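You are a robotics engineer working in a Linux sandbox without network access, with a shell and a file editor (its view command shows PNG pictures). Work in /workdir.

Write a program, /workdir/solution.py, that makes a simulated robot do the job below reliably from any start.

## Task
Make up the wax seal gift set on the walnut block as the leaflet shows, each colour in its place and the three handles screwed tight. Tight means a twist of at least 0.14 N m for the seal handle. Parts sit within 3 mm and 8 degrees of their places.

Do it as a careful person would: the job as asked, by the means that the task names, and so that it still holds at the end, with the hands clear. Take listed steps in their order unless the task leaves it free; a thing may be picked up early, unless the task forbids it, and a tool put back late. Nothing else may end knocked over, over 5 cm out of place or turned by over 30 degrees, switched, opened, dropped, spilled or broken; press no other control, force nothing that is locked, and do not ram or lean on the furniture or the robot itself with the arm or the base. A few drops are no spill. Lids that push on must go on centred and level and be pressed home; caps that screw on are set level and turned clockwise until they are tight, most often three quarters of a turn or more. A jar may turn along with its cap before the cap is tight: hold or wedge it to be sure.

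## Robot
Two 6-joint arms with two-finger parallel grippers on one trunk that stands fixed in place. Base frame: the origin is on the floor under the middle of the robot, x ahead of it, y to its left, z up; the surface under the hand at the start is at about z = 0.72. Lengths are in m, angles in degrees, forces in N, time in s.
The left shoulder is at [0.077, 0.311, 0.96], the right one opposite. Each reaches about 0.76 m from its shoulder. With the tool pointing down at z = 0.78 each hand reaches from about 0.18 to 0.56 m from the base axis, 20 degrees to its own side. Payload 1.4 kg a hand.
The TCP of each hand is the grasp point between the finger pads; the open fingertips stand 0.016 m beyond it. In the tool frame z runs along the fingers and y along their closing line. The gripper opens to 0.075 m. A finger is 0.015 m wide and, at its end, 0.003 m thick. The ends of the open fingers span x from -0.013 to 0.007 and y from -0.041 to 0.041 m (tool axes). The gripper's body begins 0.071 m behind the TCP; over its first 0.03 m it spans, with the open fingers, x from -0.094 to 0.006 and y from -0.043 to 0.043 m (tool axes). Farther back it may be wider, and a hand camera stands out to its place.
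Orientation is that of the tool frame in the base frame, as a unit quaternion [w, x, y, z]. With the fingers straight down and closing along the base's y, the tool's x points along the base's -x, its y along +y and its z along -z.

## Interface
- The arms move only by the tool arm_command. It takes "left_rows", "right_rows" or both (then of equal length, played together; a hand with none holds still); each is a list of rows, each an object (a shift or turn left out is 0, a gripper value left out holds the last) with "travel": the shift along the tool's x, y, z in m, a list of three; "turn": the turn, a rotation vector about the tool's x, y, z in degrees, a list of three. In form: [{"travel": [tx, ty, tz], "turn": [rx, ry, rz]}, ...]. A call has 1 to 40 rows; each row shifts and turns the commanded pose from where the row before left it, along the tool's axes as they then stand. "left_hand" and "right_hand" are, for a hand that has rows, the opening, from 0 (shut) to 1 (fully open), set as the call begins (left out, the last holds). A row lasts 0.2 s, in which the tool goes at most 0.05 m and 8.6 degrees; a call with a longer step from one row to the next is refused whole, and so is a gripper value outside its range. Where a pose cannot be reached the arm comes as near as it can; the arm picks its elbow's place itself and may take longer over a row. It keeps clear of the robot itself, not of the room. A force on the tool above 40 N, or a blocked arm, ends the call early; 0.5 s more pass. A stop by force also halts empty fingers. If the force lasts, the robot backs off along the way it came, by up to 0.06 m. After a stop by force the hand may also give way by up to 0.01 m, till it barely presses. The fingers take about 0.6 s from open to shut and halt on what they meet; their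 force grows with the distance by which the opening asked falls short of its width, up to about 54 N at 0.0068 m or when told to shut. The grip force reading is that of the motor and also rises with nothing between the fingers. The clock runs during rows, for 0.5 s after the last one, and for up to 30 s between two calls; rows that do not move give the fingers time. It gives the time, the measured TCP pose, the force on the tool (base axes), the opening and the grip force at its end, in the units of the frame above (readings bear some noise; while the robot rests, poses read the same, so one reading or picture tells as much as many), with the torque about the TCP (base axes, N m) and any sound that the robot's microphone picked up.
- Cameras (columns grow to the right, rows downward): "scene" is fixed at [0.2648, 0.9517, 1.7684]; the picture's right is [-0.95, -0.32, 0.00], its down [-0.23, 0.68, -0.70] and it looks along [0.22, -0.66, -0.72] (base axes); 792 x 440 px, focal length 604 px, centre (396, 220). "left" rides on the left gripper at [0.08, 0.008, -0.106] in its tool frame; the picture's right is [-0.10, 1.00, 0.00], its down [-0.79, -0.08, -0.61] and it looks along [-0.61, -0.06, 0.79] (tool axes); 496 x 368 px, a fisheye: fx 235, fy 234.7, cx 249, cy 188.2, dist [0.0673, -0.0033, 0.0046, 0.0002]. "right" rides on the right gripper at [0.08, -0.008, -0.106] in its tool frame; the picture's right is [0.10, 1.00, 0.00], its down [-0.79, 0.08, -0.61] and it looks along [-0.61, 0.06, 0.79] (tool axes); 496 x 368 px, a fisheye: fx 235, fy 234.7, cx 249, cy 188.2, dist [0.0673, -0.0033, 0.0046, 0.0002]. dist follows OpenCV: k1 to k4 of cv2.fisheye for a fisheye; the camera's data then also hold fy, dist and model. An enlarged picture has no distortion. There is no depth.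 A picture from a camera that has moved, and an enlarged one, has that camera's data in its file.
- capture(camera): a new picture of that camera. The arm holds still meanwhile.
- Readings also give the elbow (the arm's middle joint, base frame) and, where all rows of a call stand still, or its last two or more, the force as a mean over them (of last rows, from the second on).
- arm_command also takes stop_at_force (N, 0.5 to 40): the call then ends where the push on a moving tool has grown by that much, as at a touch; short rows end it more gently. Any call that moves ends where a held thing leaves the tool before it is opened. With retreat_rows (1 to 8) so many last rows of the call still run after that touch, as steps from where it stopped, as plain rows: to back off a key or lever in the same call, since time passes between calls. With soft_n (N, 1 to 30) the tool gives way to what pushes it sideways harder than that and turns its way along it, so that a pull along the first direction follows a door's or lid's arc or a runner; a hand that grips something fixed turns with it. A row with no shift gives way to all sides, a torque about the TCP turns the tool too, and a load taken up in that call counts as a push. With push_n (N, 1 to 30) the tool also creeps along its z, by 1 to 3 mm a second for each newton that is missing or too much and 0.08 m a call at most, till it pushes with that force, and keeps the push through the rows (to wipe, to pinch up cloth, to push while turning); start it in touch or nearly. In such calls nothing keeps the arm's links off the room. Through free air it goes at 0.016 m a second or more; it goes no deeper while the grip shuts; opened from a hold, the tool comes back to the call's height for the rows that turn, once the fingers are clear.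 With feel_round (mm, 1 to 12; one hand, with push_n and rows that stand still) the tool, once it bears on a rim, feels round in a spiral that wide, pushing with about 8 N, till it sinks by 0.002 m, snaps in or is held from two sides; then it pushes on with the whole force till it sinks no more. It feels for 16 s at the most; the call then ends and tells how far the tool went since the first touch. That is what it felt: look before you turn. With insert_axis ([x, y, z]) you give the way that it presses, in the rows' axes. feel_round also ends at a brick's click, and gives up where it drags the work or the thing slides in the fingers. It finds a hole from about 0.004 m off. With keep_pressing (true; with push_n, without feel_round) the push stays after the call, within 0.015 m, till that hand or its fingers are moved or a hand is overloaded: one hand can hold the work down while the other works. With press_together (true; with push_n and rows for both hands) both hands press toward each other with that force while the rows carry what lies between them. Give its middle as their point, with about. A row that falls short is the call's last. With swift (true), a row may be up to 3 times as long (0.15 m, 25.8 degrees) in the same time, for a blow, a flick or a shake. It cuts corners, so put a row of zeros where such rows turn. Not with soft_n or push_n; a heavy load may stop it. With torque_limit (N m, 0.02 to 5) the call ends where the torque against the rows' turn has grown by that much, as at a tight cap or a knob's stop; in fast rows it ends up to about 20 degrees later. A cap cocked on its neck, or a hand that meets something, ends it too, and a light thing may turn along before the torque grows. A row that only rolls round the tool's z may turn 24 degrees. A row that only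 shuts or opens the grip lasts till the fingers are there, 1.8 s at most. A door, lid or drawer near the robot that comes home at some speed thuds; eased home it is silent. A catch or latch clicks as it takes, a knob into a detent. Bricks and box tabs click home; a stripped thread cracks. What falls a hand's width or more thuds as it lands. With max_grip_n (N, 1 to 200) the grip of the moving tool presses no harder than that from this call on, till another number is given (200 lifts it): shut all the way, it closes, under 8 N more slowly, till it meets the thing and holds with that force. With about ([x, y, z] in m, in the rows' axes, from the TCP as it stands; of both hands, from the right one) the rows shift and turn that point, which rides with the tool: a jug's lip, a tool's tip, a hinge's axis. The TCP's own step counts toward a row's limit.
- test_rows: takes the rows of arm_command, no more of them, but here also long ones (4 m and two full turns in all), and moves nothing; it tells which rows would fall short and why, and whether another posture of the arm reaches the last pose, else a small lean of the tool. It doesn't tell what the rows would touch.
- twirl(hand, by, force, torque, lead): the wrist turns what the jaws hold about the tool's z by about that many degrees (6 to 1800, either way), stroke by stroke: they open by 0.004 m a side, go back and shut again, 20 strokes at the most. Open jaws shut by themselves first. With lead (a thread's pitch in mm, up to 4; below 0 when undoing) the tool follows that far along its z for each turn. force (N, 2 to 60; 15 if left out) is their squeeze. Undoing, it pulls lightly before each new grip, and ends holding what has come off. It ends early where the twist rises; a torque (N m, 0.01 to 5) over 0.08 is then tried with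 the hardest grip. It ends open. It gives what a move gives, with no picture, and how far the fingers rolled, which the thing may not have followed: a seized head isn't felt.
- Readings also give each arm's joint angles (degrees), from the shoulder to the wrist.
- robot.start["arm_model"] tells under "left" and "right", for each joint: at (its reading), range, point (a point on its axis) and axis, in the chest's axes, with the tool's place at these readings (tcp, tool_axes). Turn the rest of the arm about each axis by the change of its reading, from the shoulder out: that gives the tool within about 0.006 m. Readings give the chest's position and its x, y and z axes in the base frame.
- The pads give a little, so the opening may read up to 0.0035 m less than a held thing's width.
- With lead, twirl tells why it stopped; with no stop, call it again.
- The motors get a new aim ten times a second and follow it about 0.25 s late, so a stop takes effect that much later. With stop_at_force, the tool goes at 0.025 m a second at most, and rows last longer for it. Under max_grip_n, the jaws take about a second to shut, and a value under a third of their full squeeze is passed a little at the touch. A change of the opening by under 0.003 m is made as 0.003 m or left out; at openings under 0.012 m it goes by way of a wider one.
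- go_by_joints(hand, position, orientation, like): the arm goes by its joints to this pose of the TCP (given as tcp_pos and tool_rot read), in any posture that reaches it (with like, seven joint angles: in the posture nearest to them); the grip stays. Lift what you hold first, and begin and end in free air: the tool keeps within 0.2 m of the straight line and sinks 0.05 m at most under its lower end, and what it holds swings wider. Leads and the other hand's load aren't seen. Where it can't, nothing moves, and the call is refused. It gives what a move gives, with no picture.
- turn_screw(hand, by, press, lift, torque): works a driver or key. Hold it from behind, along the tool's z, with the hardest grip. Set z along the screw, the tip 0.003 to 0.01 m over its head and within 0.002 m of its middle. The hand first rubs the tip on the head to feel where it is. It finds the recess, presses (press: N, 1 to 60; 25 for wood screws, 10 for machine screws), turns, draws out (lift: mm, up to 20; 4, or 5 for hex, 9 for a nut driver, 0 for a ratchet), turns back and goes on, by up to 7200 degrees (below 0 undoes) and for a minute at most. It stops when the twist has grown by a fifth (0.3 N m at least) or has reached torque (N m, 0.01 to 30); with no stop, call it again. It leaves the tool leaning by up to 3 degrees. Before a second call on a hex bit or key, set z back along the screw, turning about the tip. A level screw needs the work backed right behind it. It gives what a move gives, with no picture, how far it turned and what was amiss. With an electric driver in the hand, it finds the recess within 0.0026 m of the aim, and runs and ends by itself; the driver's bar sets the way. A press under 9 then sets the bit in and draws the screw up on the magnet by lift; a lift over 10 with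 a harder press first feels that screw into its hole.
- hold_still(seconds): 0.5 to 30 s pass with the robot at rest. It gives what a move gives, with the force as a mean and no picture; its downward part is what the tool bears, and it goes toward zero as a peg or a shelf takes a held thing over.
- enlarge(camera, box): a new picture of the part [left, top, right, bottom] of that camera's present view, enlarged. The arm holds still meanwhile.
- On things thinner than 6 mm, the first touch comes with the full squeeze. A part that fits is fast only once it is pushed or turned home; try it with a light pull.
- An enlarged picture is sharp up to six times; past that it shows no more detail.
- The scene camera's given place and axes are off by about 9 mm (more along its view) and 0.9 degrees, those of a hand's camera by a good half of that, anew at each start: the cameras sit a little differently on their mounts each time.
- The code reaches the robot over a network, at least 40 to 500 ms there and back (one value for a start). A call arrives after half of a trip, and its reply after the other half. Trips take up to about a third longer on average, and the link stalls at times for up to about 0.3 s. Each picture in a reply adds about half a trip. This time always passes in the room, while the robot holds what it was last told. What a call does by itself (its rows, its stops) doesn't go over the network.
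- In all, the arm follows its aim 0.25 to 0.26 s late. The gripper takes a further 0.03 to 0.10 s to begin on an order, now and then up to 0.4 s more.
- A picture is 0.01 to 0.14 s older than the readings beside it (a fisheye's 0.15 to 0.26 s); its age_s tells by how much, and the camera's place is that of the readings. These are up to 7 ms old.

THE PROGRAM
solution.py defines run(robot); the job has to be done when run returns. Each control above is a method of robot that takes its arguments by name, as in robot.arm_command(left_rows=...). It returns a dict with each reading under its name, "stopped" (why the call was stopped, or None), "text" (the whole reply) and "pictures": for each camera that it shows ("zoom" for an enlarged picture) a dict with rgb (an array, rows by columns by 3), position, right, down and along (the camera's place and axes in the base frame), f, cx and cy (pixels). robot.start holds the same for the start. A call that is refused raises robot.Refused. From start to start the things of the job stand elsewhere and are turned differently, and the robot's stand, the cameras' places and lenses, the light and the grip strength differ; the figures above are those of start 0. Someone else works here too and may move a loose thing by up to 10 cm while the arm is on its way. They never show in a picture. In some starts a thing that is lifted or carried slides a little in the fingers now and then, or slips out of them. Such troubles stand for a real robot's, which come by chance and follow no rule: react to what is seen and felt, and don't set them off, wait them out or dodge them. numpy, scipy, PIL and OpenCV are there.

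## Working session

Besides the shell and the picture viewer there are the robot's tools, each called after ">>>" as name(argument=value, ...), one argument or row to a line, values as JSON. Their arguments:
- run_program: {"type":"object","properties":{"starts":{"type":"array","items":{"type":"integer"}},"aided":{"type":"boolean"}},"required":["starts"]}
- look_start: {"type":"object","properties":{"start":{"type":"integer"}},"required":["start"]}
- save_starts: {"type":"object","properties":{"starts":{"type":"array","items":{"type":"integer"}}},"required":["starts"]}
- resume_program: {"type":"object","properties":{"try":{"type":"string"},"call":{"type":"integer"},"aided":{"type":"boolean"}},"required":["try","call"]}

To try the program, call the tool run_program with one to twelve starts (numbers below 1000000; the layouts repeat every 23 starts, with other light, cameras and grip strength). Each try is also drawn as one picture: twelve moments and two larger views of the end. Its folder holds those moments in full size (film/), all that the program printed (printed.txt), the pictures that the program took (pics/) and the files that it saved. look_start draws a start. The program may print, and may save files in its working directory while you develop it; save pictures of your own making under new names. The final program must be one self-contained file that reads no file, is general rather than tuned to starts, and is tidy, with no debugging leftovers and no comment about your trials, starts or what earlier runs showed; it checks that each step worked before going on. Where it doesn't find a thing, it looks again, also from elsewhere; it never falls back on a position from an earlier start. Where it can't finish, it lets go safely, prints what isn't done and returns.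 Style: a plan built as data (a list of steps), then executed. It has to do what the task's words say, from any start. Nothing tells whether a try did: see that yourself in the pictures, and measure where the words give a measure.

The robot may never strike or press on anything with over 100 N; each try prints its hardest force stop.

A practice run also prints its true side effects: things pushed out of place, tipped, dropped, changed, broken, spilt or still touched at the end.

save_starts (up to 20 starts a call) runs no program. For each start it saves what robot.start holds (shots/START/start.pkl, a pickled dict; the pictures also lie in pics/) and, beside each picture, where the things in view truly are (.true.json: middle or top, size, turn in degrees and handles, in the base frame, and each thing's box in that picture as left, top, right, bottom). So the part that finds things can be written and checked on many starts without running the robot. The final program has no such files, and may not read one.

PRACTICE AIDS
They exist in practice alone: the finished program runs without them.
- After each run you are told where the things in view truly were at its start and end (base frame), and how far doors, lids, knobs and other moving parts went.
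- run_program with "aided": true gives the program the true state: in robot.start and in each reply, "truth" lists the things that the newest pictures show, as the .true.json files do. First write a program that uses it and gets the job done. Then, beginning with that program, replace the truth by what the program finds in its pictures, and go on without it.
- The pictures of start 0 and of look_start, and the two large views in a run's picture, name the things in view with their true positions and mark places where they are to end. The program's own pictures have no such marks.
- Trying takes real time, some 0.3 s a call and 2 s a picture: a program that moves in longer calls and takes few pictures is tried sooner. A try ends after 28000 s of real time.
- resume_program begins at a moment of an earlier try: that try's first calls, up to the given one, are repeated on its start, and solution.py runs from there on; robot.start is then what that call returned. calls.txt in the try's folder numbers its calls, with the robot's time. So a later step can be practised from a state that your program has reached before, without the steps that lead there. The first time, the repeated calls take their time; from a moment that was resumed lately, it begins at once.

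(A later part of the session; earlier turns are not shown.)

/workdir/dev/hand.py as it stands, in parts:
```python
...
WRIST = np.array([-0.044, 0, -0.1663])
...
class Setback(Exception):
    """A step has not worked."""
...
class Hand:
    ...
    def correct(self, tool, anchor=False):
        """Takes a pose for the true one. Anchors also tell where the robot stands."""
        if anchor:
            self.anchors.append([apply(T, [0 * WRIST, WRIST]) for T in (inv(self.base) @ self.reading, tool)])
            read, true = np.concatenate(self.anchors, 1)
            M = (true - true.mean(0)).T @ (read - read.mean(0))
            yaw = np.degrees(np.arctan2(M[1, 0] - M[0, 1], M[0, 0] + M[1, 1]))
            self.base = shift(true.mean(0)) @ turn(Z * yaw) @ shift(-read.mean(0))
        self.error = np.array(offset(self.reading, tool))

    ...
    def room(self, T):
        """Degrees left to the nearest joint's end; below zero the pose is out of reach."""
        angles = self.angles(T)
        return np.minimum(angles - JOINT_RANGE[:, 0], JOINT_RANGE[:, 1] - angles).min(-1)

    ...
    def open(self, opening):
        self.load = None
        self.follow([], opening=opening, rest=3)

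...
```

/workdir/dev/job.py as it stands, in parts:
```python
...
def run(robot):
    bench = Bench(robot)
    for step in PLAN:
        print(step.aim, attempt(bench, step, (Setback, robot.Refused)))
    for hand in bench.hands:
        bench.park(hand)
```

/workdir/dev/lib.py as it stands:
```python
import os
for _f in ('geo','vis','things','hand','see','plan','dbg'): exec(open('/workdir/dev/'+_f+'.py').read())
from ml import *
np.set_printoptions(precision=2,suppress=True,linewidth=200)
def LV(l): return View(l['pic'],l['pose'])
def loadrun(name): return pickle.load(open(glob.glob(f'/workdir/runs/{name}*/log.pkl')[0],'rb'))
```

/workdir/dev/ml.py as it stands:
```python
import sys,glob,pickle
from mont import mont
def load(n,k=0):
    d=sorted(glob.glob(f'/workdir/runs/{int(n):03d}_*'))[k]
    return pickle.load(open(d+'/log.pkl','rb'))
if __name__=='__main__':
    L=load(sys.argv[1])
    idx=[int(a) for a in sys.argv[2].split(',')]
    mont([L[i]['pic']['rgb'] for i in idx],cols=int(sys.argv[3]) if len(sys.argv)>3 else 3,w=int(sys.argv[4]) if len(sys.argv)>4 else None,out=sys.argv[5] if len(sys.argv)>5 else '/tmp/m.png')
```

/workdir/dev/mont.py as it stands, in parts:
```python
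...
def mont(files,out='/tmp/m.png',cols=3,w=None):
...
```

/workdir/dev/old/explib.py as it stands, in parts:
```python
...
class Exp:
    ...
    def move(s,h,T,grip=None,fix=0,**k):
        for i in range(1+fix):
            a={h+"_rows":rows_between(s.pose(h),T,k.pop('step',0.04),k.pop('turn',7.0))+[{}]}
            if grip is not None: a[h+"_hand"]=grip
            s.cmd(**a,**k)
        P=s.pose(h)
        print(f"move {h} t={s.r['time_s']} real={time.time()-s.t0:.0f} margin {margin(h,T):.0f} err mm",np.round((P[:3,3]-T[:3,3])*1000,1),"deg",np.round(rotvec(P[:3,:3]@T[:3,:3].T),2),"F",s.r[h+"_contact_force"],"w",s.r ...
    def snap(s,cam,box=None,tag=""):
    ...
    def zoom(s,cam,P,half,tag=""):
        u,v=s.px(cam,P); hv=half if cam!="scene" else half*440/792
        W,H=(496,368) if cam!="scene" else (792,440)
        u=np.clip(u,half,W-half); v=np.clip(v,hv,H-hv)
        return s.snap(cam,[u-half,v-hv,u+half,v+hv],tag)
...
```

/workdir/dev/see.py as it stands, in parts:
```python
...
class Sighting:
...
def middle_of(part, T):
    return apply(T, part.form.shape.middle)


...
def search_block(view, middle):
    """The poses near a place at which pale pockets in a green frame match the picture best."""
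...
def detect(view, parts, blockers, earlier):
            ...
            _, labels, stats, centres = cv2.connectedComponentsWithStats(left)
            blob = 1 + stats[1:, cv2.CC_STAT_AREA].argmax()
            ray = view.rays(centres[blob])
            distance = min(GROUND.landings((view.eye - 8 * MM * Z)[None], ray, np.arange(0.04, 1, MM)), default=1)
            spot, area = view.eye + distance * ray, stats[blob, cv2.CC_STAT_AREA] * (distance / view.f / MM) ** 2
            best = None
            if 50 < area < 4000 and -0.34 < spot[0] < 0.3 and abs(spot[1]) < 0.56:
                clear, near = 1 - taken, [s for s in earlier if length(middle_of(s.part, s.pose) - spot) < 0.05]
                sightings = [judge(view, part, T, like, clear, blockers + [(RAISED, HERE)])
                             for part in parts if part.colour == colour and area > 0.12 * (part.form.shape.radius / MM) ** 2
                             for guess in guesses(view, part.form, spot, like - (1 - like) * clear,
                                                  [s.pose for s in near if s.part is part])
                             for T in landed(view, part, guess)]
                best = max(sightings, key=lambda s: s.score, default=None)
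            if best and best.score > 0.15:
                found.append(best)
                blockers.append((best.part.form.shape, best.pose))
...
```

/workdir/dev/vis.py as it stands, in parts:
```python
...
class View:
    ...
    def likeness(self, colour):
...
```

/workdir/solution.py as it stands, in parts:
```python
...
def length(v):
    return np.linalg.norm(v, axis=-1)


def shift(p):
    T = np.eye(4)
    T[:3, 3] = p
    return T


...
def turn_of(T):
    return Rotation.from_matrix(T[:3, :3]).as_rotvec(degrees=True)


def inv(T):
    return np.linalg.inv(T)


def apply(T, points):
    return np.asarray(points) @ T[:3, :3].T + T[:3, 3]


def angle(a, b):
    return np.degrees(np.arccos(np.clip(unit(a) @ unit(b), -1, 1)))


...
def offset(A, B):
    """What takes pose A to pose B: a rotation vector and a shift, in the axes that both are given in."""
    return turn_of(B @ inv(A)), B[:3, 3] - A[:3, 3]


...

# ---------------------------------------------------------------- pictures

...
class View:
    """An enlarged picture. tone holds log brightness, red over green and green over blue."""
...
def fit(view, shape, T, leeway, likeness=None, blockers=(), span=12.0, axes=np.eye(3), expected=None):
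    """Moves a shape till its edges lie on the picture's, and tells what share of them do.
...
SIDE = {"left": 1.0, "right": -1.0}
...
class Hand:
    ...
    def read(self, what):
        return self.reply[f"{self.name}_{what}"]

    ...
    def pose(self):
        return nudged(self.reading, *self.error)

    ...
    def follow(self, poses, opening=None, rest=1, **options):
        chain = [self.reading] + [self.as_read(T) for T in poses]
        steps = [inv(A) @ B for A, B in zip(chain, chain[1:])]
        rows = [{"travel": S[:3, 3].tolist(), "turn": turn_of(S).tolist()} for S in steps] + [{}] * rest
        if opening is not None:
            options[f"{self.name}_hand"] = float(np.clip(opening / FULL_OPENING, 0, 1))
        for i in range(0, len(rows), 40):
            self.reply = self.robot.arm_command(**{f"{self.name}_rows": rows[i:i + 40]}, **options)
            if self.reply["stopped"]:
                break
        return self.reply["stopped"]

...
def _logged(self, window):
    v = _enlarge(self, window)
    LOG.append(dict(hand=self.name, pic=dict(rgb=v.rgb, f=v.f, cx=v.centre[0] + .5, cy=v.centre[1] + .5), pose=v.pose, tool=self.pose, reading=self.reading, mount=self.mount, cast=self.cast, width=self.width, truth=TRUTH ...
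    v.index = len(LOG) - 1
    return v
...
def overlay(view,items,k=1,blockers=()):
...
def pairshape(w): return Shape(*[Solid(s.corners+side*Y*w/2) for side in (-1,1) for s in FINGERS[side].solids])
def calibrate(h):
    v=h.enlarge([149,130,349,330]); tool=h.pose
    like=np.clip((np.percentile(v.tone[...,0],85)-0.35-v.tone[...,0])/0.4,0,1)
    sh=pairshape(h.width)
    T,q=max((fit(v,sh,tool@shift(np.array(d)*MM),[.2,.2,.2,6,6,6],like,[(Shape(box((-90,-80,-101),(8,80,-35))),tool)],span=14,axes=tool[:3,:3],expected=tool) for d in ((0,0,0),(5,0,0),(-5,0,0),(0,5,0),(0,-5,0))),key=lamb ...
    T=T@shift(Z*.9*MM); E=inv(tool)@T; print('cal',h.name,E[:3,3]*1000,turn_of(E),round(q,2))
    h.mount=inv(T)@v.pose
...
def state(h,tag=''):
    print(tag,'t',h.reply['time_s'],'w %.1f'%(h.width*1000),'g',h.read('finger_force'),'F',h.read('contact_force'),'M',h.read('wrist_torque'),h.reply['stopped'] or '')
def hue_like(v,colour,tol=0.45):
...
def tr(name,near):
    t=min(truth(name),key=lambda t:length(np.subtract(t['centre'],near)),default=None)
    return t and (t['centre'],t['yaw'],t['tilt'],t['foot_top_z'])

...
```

```bash
cd /workdir/dev; cat > tr.py <<'E'


# ---- development tracing
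import pickle, time, base64, traceback
np.set_printoptions(precision=1, suppress=True, linewidth=250)
_T = dict(calls=0, t=0, truth=None, views=[], marks=[], f=open("trace.txt", "w", buffering=1), t0=time.process_time())
def note(*a): print("%3d %4.0f" % (_T["calls"], _T["t"]), *a, file=_T["f"])
def _p(T): return "%s r%s" % (T[:3, 3] * 1000, turn_of(T))
class Recorder:
    def __init__(s, robot):
        s.robot, s.start, s.Refused = robot, robot.start, robot.Refused
        if RESUME:
            s.start = s.hold_still(seconds=.5)
            s.start["pictures"] = {n: s.capture(camera=n)["pictures"][n] for n in SIDE}
    def __getattr__(s, k):
        def call(**a):
            r = getattr(s.robot, k)(**a); _T["calls"] += 1; _T["t"] = r.get("time_s", _T["t"])
            if "truth" in r: _T["truth"] = [t for t in r["truth"] if "size" in t]
            if k == "arm_command":
                h = "left" if "left_rows" in a else "right"; F = np.array(r[h + "_contact_force"])
                odd = [l for l in r["text"].split("\n") if ":" not in l[:26] or any(w in l.lower() for w in ("sound", "hear", "short", "reach"))]
                odd = [l for l in odd if l.strip()]
                if r["stopped"] or odd or length(F) > 12: note("  !", h, "F", F, r["stopped"] or "", " | ".join(odd)[:260])
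            return r
        return call
def _wrap(cls, name, after=None, before=None):
    f = getattr(cls, name)
    def g(self, *a, **k):
        b = before(self, *a, **k) if before else None
        r = f(self, *a, **k)
        if after: after(r, b, self, *a, **k)
        return r
    setattr(cls, name, g)
def _view(v, b, h, window):
    v.rec = dict(call=_T["calls"], hand=h.name, window=list(window), pose=v.pose, f=v.f, centre=v.centre, items=[], truth=_T["truth"], reading=h.reading, base=h.base, mount=h.mount, width=h.width, joints=h.read("joint angles"), error=h.error, load=h.load and (h.load.part.name, h.load.hold))
    _T["views"].append(v.rec)
_wrap(Hand, "enlarge", _view)
_wrap(Hand, "calibrate", lambda r, b, h: note("calibrate", h.name, r, _p(inv(b) @ h.mount)), lambda h: h.mount)
_localise = localise
def localise(view, tool, blockers):
    T, q = _localise(view, tool, blockers); r, p = offset(tool, T)
    note("   loc q%.2f" % q, r, p * 1000); view.rec["loc"] = q
    if q > .25: view.rec["pose"] = T @ view.rec["mount"]
    return T, q
_detect = detect
def detect(view, *a):
    S = _detect(view, *a); view.rec["items"] += [(s.part.name, s.pose, s.score) for s in S]
    note("   see", "; ".join("%s %.2f %s t%.0f" % (s.part.name[:9], s.score, (middle_of(s.part, s.pose) * 1000).round().astype(int), angle(s.pose[:3, 2], Z)) for s in S))
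    return S
def _refit(r, b, s, view, part, T, *a, **k):
    view.rec["items"].append((part.name, *r)); d = offset(T @ shift(part.form.shape.middle), r[0] @ shift(part.form.shape.middle))
    note("   fit", part.name, "q%.2f" % r[1], "at", r[0][:3, 3] * 1000, "t%.1f" % angle(r[0][:3, 2], Z), "moved", d[0], d[1] * 1000, _near(part, r[0], s))
def _near(part, T, s):
    if not _T["truth"]: return ""
    B = [t for v in _T["views"] for t in v["truth"] or [] if "walnut" in t["name"]]
    if not B: return ""
    o = np.array(B[0]["centre"]) + [0, 0, .01]; c = middle_of(part, T)
    t = min([t for t in _T["truth"] if part.name.split()[-1] in t["name"]], key=lambda t: length(t["centre"] - o - c), default=None)
    return "" if t is None else "true-est %s t%s" % (((t["centre"] - o - c) * 1000).round(), t["tilt"])
_wrap(Bench, "refit", _refit)
def _take(k, b, R, T, sur):
    G = T @ k.grip; note(" take", k.hand.name, "cost %.1f w%.0f open%.0f lean%.0f roll%.0f skew%.0f room%.0f" % (k.cost, k.width * 1000, k.opening * 1000, angle(G[:3, 2], -Z), angle(G[:3, 1], Z) - 90, length(offset(k.grip, k.hold)[0]), k.hand.room(G)))
_wrap(Route, "take", _take)
_wrap(Route, "put", lambda r, *a, **k: note(" put", r[1], r[0] is not None and _p(r[0])))
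_wrap(Hand, "shut", lambda r, b, h, f: note("  shut w%.1f g%s" % (h.width * 1000, h.read("finger_force")), "F", h.read("contact_force")))
_wrap(Bench, "sits", lambda r, b, s, h, n: note(" sits", n, r))
_wrap(Bench, "stroke", lambda r, b, s, n: note(" stroke", r[0].name, len(r[1]) * 6, "lean%.0f" % angle(r[1][0][:3, 2], -Z)))
_wrap(Bench, "examine", lambda r, b, s, h, *a: note("  gap %.1f" % (r[1] * 1000), "F", h.read("contact_force"), "M", h.read("wrist_torque")))
_wrap(Bench, "recover", None, lambda s: note("RECOVER"))
_init = Setback.__init__
def _said(s, *a): note("SETBACK", *a); _init(s, *a)
Setback.__init__ = _said
def _state(b):
    return dict(hands=[dict(mount=h.mount, base=h.base, error=h.error, anchors=h.anchors, parked=h.parked) for h in b.hands], sightings=[(s.part.name, s.pose, s.score, s.distance) for s in b.sightings], placed=dict(b.placed), tight=set(b.tight))
_attempt = attempt
def attempt(bench, step, *a, **k):
    i = PLAN.index(step)
    if RESUME:
        S = pickle.loads(base64.b64decode(RESUME))
        if i < S["step"]: return True
        if i == S["step"] and not _T.get("resumed"):
            _T["resumed"] = True; _T["calls"] += S["call"]
            for h, d in zip(bench.hands, S["hands"]): h.__dict__.update(d)
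            bench.sightings = [Sighting(PARTS[n], *r) for n, *r in S["sightings"]]; bench.placed, bench.tight = S["placed"], S["tight"]
    if STEPS and i not in STEPS: return True
    note("STEP", i, step.aim, "cpu %.0f" % (time.process_time() - _T["t0"])); _T["marks"].append(dict(_state(bench), step=i, call=_T["calls"]))
    return _attempt(bench, step, *a, **k)
_run = run
def run(robot):
    try: _run(Recorder(robot))
    except Exception: note("CRASH", traceback.format_exc()); raise
    finally:
        note("END cpu %.0f" % (time.process_time() - _T["t0"])); pickle.dump(dict(views=_T["views"], marks=_T["marks"]), open("log.pkl", "wb"))
E
cat > build.py <<'E'
"""build.py [final | steps=0,1,5 | resume=RUN,START,STEP]"""
import sys,glob,pickle,base64
A=dict(a.split('=') if '=' in a else (a,1) for a in sys.argv[1:])
s=''.join(open(f'/workdir/dev/{f}.py').read() for f in 'geo vis things hand see plan work job'.split())
if 'final' not in A:
    R=''
    if 'resume' in A:
        run,start,step=map(int,A['resume'].split(',')); d=glob.glob(f'/workdir/runs/{run:03d}_start{start}')[0]
        m=[m for m in pickle.load(open(d+'/log.pkl','rb'))['marks'] if m['step']==step][0]; R=base64.b64encode(pickle.dumps(m)).decode(); print(d.split('/')[-1],'call',m['call'])
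    s+='\nRESUME=%r\nSTEPS=%r\n'%(R,[int(x) for x in A['steps'].split(',')] if 'steps' in A else None)+open('/workdir/dev/tr.py').read()
open('/workdir/solution.py','w').write(s); compile(s,'s','exec')
E
cat > ov.py <<'E'
"""ov.py RUN START calls [cols width]: overlays"""
from lib import *
from PIL import Image, ImageDraw
def rundir(run,start): return glob.glob(f'/workdir/runs/{int(run):03d}_start{start}')[0]
def views(run,start): return {v['call']:v for v in pickle.load(open(rundir(run,start)+'/log.pkl','rb'))['views']}
def getview(run,start,r):
    f=glob.glob(rundir(run,start)+'/pics/%03d_*.png'%r['call'])[0]
    return View(dict(rgb=np.array(Image.open(f).convert('RGB')),f=r['f'],cx=r['centre'][0]+.5,cy=r['centre'][1]+.5),r['pose'])
if __name__=='__main__':
    run,start=sys.argv[1:3]; V=views(run,start); ims=[]; calls=[]
    for a in sys.argv[3].split(','):
        lo,hi=map(int,(a+'-'+a).split('-')[:2]); calls+=[c for c in V if lo<=c<=hi]
    for c in calls:
        r=V[c]; v=getview(run,start,r)
        im=Image.fromarray(overlay(v,[(FIXTURE,HERE,(0,255,255))]*('loc' in r)+[(PARTS[n].form.shape,T,(255,0,255)) for n,T,q in r['items']]))
        ImageDraw.Draw(im).text((3,15),'call %d'%c,fill=(255,255,0)); ims.append(np.array(im))
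    mont(ims,cols=int(sys.argv[4]) if len(sys.argv)>4 else 3,w=int(sys.argv[5]) if len(sys.argv)>5 else None)
E
sed -i "s/'hand','see','plan','dbg'/'hand','see','plan','work','job','dbg'/" lib.py; python3 build.py steps=0,1,2,3
```

```text
(no output)
```

>>> run_program(
  starts=[0],
  aided=true,
)

```text
start 0: the program ran to its end; ended at 1478 s after 442 calls; force stops 0; side effects: none; picture: runs/019_start0/film.png
truly, at the start (base frame, m): square seal die middle [0.613, -0.254, 0.741], turned 72.0 degrees; hexagonal seal die middle [0.413, -0.155, 0.741], turned 159.0 degrees; triangular seal die middle [0.627, -0.07, 0.741], turned -99.0 degrees; sealing wax stick middle [0.577, 0.241, 0.736], turned 92.0 degrees; sealing wax stick middle [0.608, 0.33, 0.736], turned 32.0 degrees; sealing wax stick middle [0.516, 0.423, 0.726], turned -143.0 degrees; sealing wax stick middle [0.456, 0.225, 0.736], turned -112.0 degrees; tea light middle [0.399, 0.154, 0.737], turned -70.0 degrees; seal handle middle [0.459, -0.295, 0.741], turned -10.0 degrees; seal handle middle [0.646, -0.311, 0.736], turned 4.0 degrees; seal handle middle [0.503, -0.213, 0.743], turned -177.0 degrees; walnut gift block middle [0.515, 0.025, 0.738], turned -90.0 degrees; seal set kit board middle [0.515, 0.025, 0.732], turned -90.0 degrees
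truly, at the end (base frame, m): square seal die middle [0.613, -0.254, 0.741], turned 72.0 degrees; hexagonal seal die middle [0.413, -0.155, 0.741], turned 159.0 degrees; triangular seal die middle [0.627, -0.07, 0.741], turned -99.0 degrees; sealing wax stick middle [0.577, 0.241, 0.736], turned 92.0 degrees; sealing wax stick middle [0.314, -0.046, 0.727], turned 96.0 degrees; sealing wax stick middle [0.516, 0.423, 0.726], turned -143.0 degrees; sealing wax stick middle [0.456, 0.225, 0.736], turned -112.0 degrees; tea light middle [0.399, 0.154, 0.737], turned -70.0 degrees; seal handle middle [0.459, -0.295, 0.741], turned -10.0 degrees; seal handle middle [0.646, -0.31, 0.736], turned 59.0 degrees; seal handle middle [0.496, -0.191, 0.741], turned 104.0 degrees; round stamp middle [0.46, -0.67, 0.736], turned -90.0 degrees; folded blue t-shirt middle [0.29, -0.747, 0.751], turned -89.0 degrees; folded blue t-shirt middle [0.294, -0.754, 0.73], turned -91.0 degrees
truly, parts that move: embossing roller carrier plate slides from 0 (shut) to 250 (open) mm: 0 at the start, 0 to 0 on the way, 0 at the end
finding the block True
looking over the table True
red stick in slot 1: the red stick is not under the hand
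red stick in slot 1: there is no way to grip the red stick
red stick in slot 1: there is no way to grip the red stick
red stick in slot 1: there is no way to grip the red stick
red stick in slot 1: there is no way to grip the red stick
red stick in slot 1 False
green stick in slot 2: there is no way to grip the green stick
green stick in slot 2: the green stick was not found
green stick in slot 2: the fingers have missed the green stick
green stick in slot 2: the green stick is not seen the same way twice
green stick in slot 2: the green stick is not seen the same way twice
green stick in slot 2 False
blue stick in slot 3 True
purple stick in slot 4 True
tea light in round pocket True
square die in square pocket True
hexagonal die in hexagonal pocket True
triangular die in triangular pocket True
teal handle tight on square die True
pink handle tight on hexagonal die True
yellow handle tight on triangular die True
```

```bash
cd /workdir/runs/019_start0; wc trace.txt; head -70 trace.txt | cut -c1-330
```

```text
  677 12482 61650 trace.txt
  0    0 STEP 0 finding the block cpu 0
  1    2   ! left F [2.4 1.3 0.5]  left joints allow a turn about the tool's z of: [90.0, -150.0]
  2    5   ! right F [ 2.2 -1.   0.6]  right joints allow a turn about the tool's z of: [150.0, -90.0]
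  3    5 calibrate left True [-2.1  4.3 -5.3] r[ 0.1  0.1 -0.1]
  4   10   ! left F [-3.3  1.6 -2.2]  left joints allow a turn about the tool's z of: [120.0, -120.0]
  6   17   ! left F [0.5 0.8 0.8]  left joints allow a turn about the tool's z of: [30.0, -210.0]
  7   17 calibrate right True [ 0.8 -3.8 -4.5] r[-0.   0.   0.1]
  8   23   ! right F [-1.8 -0.8 -1.3]  right joints allow a turn about the tool's z of: [120.0, -120.0]
 10   30   ! right F [-0.7  0.2  0.7]  right joints allow a turn about the tool's z of: [140.0, -100.0]
 10   30 STEP 1 looking over the table cpu 8
 11   33   ! left F [-2.4  0.5 -1. ]  left joints allow a turn about the tool's z of: [60.0, -180.0]
 12   33    loc q0.04 [ 0.3  0.9 -1.1] [-2.8 -4.  -4.6]
 12   33    see red stick 0.69 [227 130 -21] t0; green sti 0.57 [157  62 -10] t54; green sti 0.55 [261 220 -21] t1; green sti 0.16 [201  57 -18] t45; purple st 0.57 [102 123  -4] t5; tea light 0.51 [45 65  8] t2
 13   39   ! left F [-0.4 -0.1  1.3]  left joints allow a turn about the tool's z of: [60.0, -190.0]
 14   39    loc q0.00 [-0. -0.  0.] [0. 0. 0.]
 14   39    see purple st 0.39 [266 252 -20] t1; yellow ha 0.29 [196 103 -15] t83
 15   44   ! left F [1.  0.  0.4]  left joints allow a turn about the tool's z of: [30.0, -210.0]
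 16   52   ! right F [-1.7 -5.7 -0.6]  right joints allow a turn about the tool's z of: [110.0, -130.0]
 17   52    loc q0.39 [1.  4.3 0.1] [-13.9   2.7  -0.6]
 17   52    see blue stic 0.42 [-22 378 -10] t38
 18   60   ! right F [ 2.6 -1.5  0.7]  right joints allow a turn about the tool's z of: [140.0, -100.0]
 19   64   ! left F [-1.3  1.8 -1.1]  left joints allow a turn about the tool's z of: [60.0, -180.0]
 20   64    loc q0.07 [ 0.3  3.2 -4.6] [-11.5   1.5   0. ]
 20   64    see green sti 0.16 [-21 198 -12] t1; green sti 0.58 [-28  92   9] t18; green sti 0.23 [-30 -11   7] t0; tea light 0.80 [-53 219 -11] t2; tea light 0.19 [17 11 11] t8; yellow ha 0.24 [-316   58  -16] t84
 21   74   ! left F [1.7 0.8 0.3]  left joints allow a turn about the tool's z of: [30.0, -210.0]
 22   78   ! right F [2.1 0.7 1. ]  right joints allow a turn about the tool's z of: [110.0, -130.0]
 23   78    loc q0.55 [-0.3 -3.6 -0.3] [17.2 -7.3 -1.6]
 23   78    see tea light 0.65 [-116  130  -11] t1; teal hand 0.27 [ -58 -320   -6] t82; yellow ha 0.79 [ -11 -238   -6] t81; hexagonal 0.58 [-102 -179   -7] t0; square di 0.36 [  84 -278    1] t50; triangula 0.59 [107 -95  -6] t1
 24   90   ! right F [ 1.5 -1.3  1.2]  right joints allow a turn about the tool's z of: [120.0, -130.0]
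 25   90    loc q0.51 [-1.9 -0.5  0.1] [ 5.6 -8.5 -0.3]
 25   90    see teal hand 0.58 [ -56 -319   -7] t82; yellow ha 0.74 [ -12 -237   -5] t80; square di 0.37 [  84 -278    1] t58
 26   99   ! right F [-3.3  0.1 -1.5]  right joints allow a turn about the tool's z of: [110.0, -120.0]
 27   99    loc q0.58 [ 0.3 -0.1 -0.1] [ 1.5 -0.5  0. ]
 27   99    see pink hand 0.63 [ 133 -336  -12] t96; square di 0.64 [  99 -279   -7] t1; triangula 0.46 [ -54 -287   -9] t90
 28  105   ! right F [4.  1.6 0.6]  right joints allow a turn about the tool's z of: [110.0, -120.0]
 29  105    loc q0.63 [0.7 0.  0.3] [-1.6  5.3  0.5]
 29  105    see yellow ha 0.58 [ -11 -238   -6] t83; square di 0.69 [ 100 -280   -7] t90; triangula 0.64 [106 -94  -5] t4
 29  105 STEP 2 red stick in slot 1 cpu 44
 30  116   ! right F [ 2.  -1.4  0.4]  right joints allow a turn about the tool's z of: [150.0, -90.0]
 31  120   ! left F [-4.8 -1.   0.7]  left joints allow a turn about the tool's z of: [60.0, -20.0]
 32  120    loc q0.00 [ 0.  0. -0.] [0. 0. 0.]
 32  120    see green sti 0.29 [287  40 -20] t2; blue stic 0.49 [185 149 -20] t89
 33  123   ! left F [3.6 1.1 0.7]  left joints allow a turn about the tool's z of: [60.0, -180.0]
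 34  123    loc q0.26 [-2.3  0.   1.2] [ 0.1 -6.7  4.1]
 34  123    see red stick 0.68 [274  37 -20] t1; blue stic 0.73 [207 225 -21] t90; purple st 0.71 [149  25 -11] t2; tea light 0.52 [ 94 -34  -1] t4; tea light 0.28 [ 177 -276  -17] t9; yellow ha 0.43 [ 197 -354  -16] t83
 35  130   ! left F [-0.9  0.2 -1.3]  left joints allow a turn about the tool's z of: [50.0, -10.0]
 36  130    loc q0.00 [-0. -0. -0.] [0. 0. 0.]
 36  130    see green sti 0.43 [255   2 -18] t4
 37  133   ! left F [4.  0.6 0.2]  left joints allow a turn about the tool's z of: [50.0, -180.0]
 38  133    loc q0.08 [ 0.   0.7 -0.1] [-2.9 -0.  -0.2]
 38  133    see red stick 0.54 [237 -20 -19] t2; green sti 0.74 [269  73 -20] t2; green sti 0.40 [175 -95 -17] t41; purple st 0.40 [113 -15   6] t86; square di 0.22 [ 227 -318   31] t0; triangula 0.25 [ 245 -519  -15] t1
 39  139   ! left F [-4.7 -0.4 -1.5]  left joints allow a turn about the tool's z of: [50.0, -20.0]
 40  139    loc q0.00 [ 0.  0. -0.] [0. 0. 0.]
 40  139    see red stick 0.48 [185 -64 -20] t2; green sti 0.54 [220  26 -21] t90; triangula 0.28 [224  46  -8] t26
 40  139  take left cost 2.8 w13 open27 lean31 roll2 skew0 room18
 41  146   ! left F [-5.6  1.1  0.6]  left joints allow a turn about the tool's z of: [120.0, -110.0]
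 42  146    loc q0.49 [ 0.9  3.1 -1.3] [-14.1   1.5  -5.7]
 42  146    see tea light 0.18 [ 251 -166  -20] t0; tea light 0.21 [281 -56 -20] t1; tea light 0.26 [ 252 -127  -20] t1
 43  152   ! left F [5.6 0.4 0. ]  left joints allow a turn about the tool's z of: [50.0, -30.0]
 44  152    loc q0.25 [-0.4  4.5  0.3] [-19.   -0.3  -3.9]
 44  152    see red stick 0.42 [ 60 -28  10] t45; green sti 0.23 [  32 -104   10] t57; tea light 0.26 [ 231 -166  -20] t1; tea light 0.15 [ 275 -326  -12] t29; tea light 0.21 [ 268 -243  -20] t1; triangula 0.33 [ 103 -384    6] t90; triangula 0.57 [ 109 -326   -2] t19; hexagonal 0.19 [  88 -491   -8] t50; hexagonal 0.21 [  44 -4
 44  152  take left cost 4.2 w13 open25 lean37 roll-21 skew24 room49
 45  166   ! left F [-5.1  2.9  0.3]  left joints allow a turn about the tool's z of: [130.0, -100.0]
 46  166    loc q0.10 [ 2.2 -5.3  0.1] [22.2  4.2 18.8]
 46  166    see red stick 0.27 [-23 -20  18] t52; green sti 0.23 [ 3 58 15] t39
 46  166  take left cost 4.0 w13 open22 lean38 roll38 skew12 room57
 47  174   ! left F [-2.3 -0.1  0.5]  left joints allow a turn about the tool's z of: [140.0, -90.0]
 48  174    loc q0.11 [-4.8 -6.1  1.4] [ 25.4 -19.6  16.9]
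 48  174    see green sti 0.22 [-52  36   8] t2; tea light 0.26 [113 -23  -9] t5; square di 0.25 [  23 -164    2] t45
 49  184   ! left F [ 3.2 -2.1  0.3]  left joints allow a turn about the tool's z of: [50.0, -180.0]
```

```bash
cd /workdir/dev; sed -i 's/odd = \[l for l in odd if l.strip()\]/odd = [l for l in odd if l.strip() and "joints allow" not in l]/' tr.py; python3 ov.py 19 0 5,9,12,17,20,23 3 420; cat > c35.py <<'E'
from ov import *
V=views(19,0)
for c in (5,9):
    v=getview(19,0,V[c]); r=V[c]; point=np.array([.54,.03*SIDE[r['hand']],.748])
    for T in search_block(v,point):
        T2,q=fit(v,FIXTURE,T,3,10,[],v.likeness('pale'),14); print(c,r['window'],T2[:3,3]*1000,turn_of(T2),round(q,2))
print(V[12]['base'],V[12]['error'],V[23]['base'])
E
python3 c35.py
```

```text
Traceback (most recent call last):
  File "/workdir/dev/ov.py", line 14, in <module>
    r=V[c]; v=getview(run,start,r)
              ~~~~~~~^^^^^^^^^^^^^
  File "/workdir/dev/ov.py", line 7, in getview
    f=glob.glob(rundir(run,start)+'/pics/%03d_*.png'%r['call'])[0]
      ~~~~~~~~~~~~~~~~~~~~~~~~~~~~~~~~~~~~~~~~~~~~~~~~~~~~~~~~~^^^
IndexError: list index out of range
Traceback (most recent call last):
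  File "/workdir/dev/c35.py", line 4, in <module>
    v=getview(19,0,V[c]); r=V[c]; point=np.array([.54,.03*SIDE[r['hand']],.748])
  File "/workdir/dev/ov.py", line 7, in getview
    f=glob.glob(rundir(run,start)+'/pics/%03d_*.png'%r['call'])[0]
      ~~~~~~~~~~~~~~~~~~~~~~~~~~~~~~~~~~~~~~~~~~~~~~~~~~~~~~~~~^^^
IndexError: list index out of range
```

View /tmp/m.png

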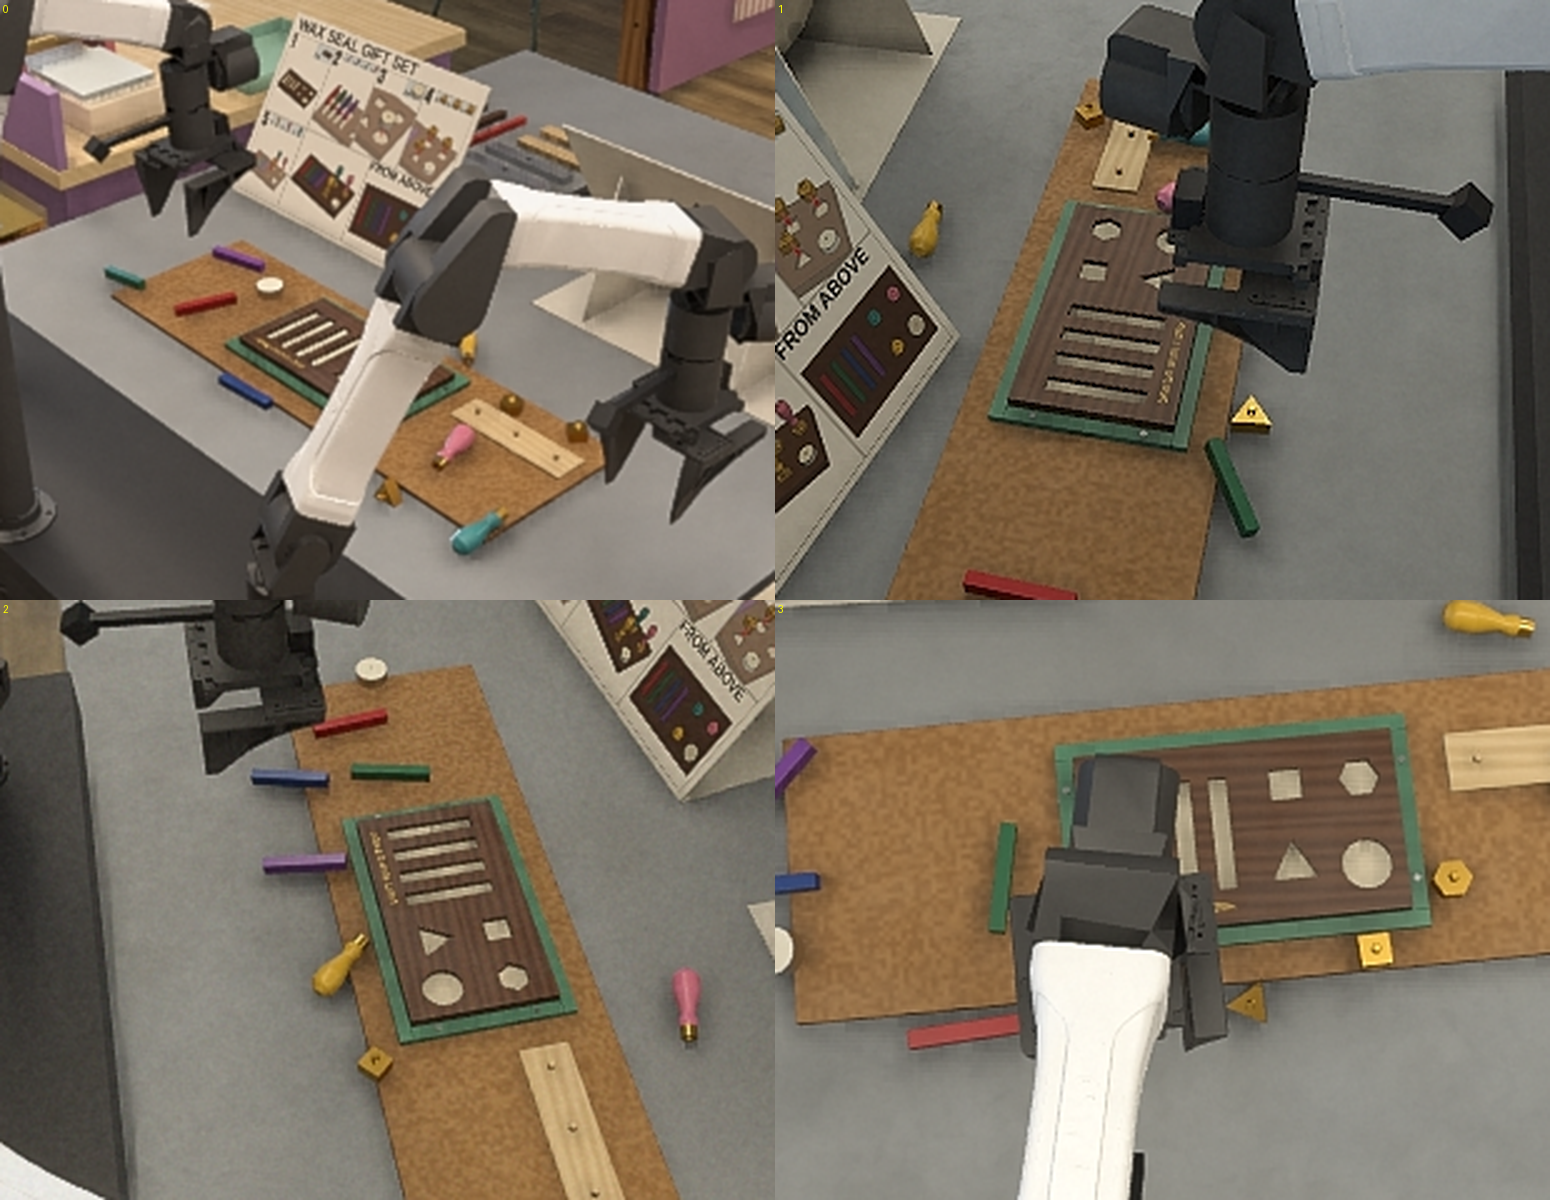

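```bash
cd /workdir/dev; ls ../runs/019_start0/pics | sed -n '5,12p'; ls ../runs/019_start0/pics/*zoom.png | wc -l; python3 - <<'E'
s=open('ov.py').read()
s=s.replace("""def views(run,start): return {v['call']:v for v in pickle.load(open(rundir(run,start)+'/log.pkl','rb'))['views']}""","""def views(run,start):
    V=pickle.load(open(rundir(run,start)+'/log.pkl','rb'))['views']; F=sorted(glob.glob(rundir(run,start)+'/pics/*zoom.png'))
    for v,f in zip(V[::-1],F[::-1]): v['file']=f
    return {v['call']:v for v in V}""")
s=s.replace("f=glob.glob(rundir(run,start)+'/pics/%03d_*.png'%r['call'])[0]","f=r['file']")
open('ov.py','w').write(s)
E
python3 -c "
import pickle;print(len(pickle.load(open('/workdir/runs/019_start0/log.pkl','rb'))['views']))"; python3 ov.py 19 0 5,9,12,17,20,23 3 420; python3 c35.py
```

```text
000_scene.json
000_scene.png
003_zoom.json
003_zoom.png
006_zoom.json
006_zoom.png
009_zoom.json
009_zoom.png
182
182
5 [np.float64(148.21435470332432), np.float64(0.0), np.float64(347.4677051438457), np.float64(199.2533504405214)] [534.93  18.35 759.95] [ 0.92 -4.7  -1.15] 0.56
5 [np.float64(148.21435470332432), np.float64(0.0), np.float64(347.4677051438457), np.float64(199.2533504405214)] [534.92  18.36 759.96] [ 0.91 -4.71 -1.16] 0.56
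5 [np.float64(148.21435470332432), np.float64(0.0), np.float64(347.4677051438457), np.float64(199.2533504405214)] [534.93  18.35 759.94] [ 0.9  -4.71 -1.17] 0.56
5 [np.float64(148.21435470332432), np.float64(0.0), np.float64(347.4677051438457), np.float64(199.2533504405214)] [534.93  18.35 759.95] [ 0.91 -4.7  -1.16] 0.56
5 [np.float64(148.21435470332432), np.float64(0.0), np.float64(347.4677051438457), np.float64(199.2533504405214)] [534.93  18.35 759.95] [ 0.93 -4.7  -1.15] 0.56
5 [np.float64(148.21435470332432), np.float64(0.0), np.float64(347.4677051438457), np.float64(199.2533504405214)] [534.92  18.36 759.96] [ 0.9  -4.71 -1.17] 0.56
5 [np.float64(148.21435470332432), np.float64(0.0), np.float64(347.4677051438457), np.float64(199.2533504405214)] [534.93  18.35 759.95] [ 0.93 -4.71 -1.14] 0.56
5 [np.float64(148.21435470332432), np.float64(0.0), np.float64(347.4677051438457), np.float64(199.2533504405214)] [534.92  18.36 759.96] [ 0.9  -4.72 -1.16] 0.56
9 [np.float64(144.4983372735599), np.float64(0.970973673833285), np.float64(343.92942259924814), np.float64(200.40205899952156)] [509.85  12.61 736.09] [ 0.16  3.44 -3.83] 0.64
9 [np.float64(144.4983372735599), np.float64(0.970973673833285), np.float64(343.92942259924814), np.float64(200.40205899952156)] [509.93  12.68 735.96] [ 0.19  3.43 -3.8 ] 0.64
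9 [np.float64(144.4983372735599), np.float64(0.970973673833285), np.float64(343.92942259924814), np.float64(200.40205899952156)] [509.66  12.44 736.41] [ 0.1   3.48 -3.87] 0.64
9 [np.float64(144.4983372735599), np.float64(0.970973673833285), np.float64(343.92942259924814), np.float64(200.40205899952156)] [509.78  12.54 736.22] [ 0.13  3.46 -3.86] 0.63
9 [np.float64(144.4983372735599), np.float64(0.970973673833285), np.float64(343.92942259924814), np.float64(200.40205899952156)] [509.86  12.62 736.07] [ 0.17  3.44 -3.82] 0.64
9 [np.float64(144.4983372735599), np.float64(0.970973673833285), np.float64(343.92942259924814), np.float64(200.40205899952156)] [509.97  12.71 735.91] [ 0.19  3.43 -3.8 ] 0.64
9 [np.float64(144.4983372735599), np.float64(0.970973673833285), np.float64(343.92942259924814), np.float64(200.40205899952156)] [509.41  12.27 736.75] [ 0.05  3.52 -3.88] 0.63
9 [np.float64(144.4983372735599), np.float64(0.970973673833285), np.float64(343.92942259924814), np.float64(200.40205899952156)] [509.97  12.73 735.87] [ 0.21  3.42 -3.78] 0.64
[[ 0.54  0.84  0.   -0.4 ]
 [-0.84  0.54  0.    0.39]
 [ 0.    0.    1.   -0.75]
 [ 0.    0.    0.    1.  ]] [[ 1.54  4.78 58.68]
 [-0.    0.   -0.  ]] [[ 1.    0.09  0.   -0.51]
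 [-0.09  1.    0.    0.01]
 [ 0.    0.    1.   -0.74]
 [ 0.    0.    0.    1.  ]]
```

```bash
cd /workdir/dev; grep -E "END|STEP" ../runs/019_start0/trace.txt; ls -la --time-style=full-iso ../runs/019_start0/{solution.py,trace.txt,film.png,log.pkl} ../runs/019_start0/pics/003_zoom.png; python3 - <<'E'
s=open('hand.py').read()
s=s.replace("[apply(T, [0 * WRIST, WRIST]) for T in","[apply(T, [WRIST, 0.05 * X, -0.05 * X, 0.05 * Y, -0.05 * Y]) for T in")
open('hand.py','w').write(s)
s=open('tr.py').read()
s=s.replace('''def _said(s, *a): note("SETBACK", *a); _init(s, *a)''','''def _said(s, *a):
    note("SETBACK", *a); _init(s, *a); _T["setbacks"] = _T.get("setbacks", 0) + 1
    if _T["setbacks"] > LIMIT: raise _Enough
class _Enough(BaseException): pass''')
s=s.replace('''    except Exception: note("CRASH"''','''    except _Enough: print("dev limit on setbacks")
    except Exception: note("CRASH"''')
open('tr.py','w').write(s)
s=open('build.py').read()
s=s.replace("s+='\\nRESUME=%r","s+='\\nLIMIT=%s'%A.get('limit',4)+'\\nRESUME=%r")
open('build.py','w').write(s)
s=open('job.py').read()
s=s.replace("        print(step.aim, attempt(bench, step, (Setback, robot.Refused)))","        attempt(bench, step, (Setback, robot.Refused))")
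open('job.py','w').write(s)
E
python3 build.py limit=3
```

```text
  0    0 STEP 0 finding the block cpu 0
 10   30 STEP 1 looking over the table cpu 8
 29  105 STEP 2 red stick in slot 1 cpu 44
140  469 STEP 3 green stick in slot 2 cpu 216
442 1478 END cpu 600
-rw-r--r-- 1 agent agent 1530289 1970-01-01 00:00:00.000000000 +0000 ../runs/019_start0/film.png
-rw-r--r-- 1 agent agent  635739 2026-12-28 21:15:45.069203125 +0000 ../runs/019_start0/log.pkl
-rw-r--r-- 1 agent agent  284355 1970-01-01 00:00:00.000000000 +0000 ../runs/019_start0/pics/003_zoom.png
-rw-r--r-- 1 agent agent   81771 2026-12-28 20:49:46.580240899 +0000 ../runs/019_start0/solution.py
-rw-r--r-- 1 agent agent   61650 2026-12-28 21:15:45.057203126 +0000 ../runs/019_start0/trace.txt
```

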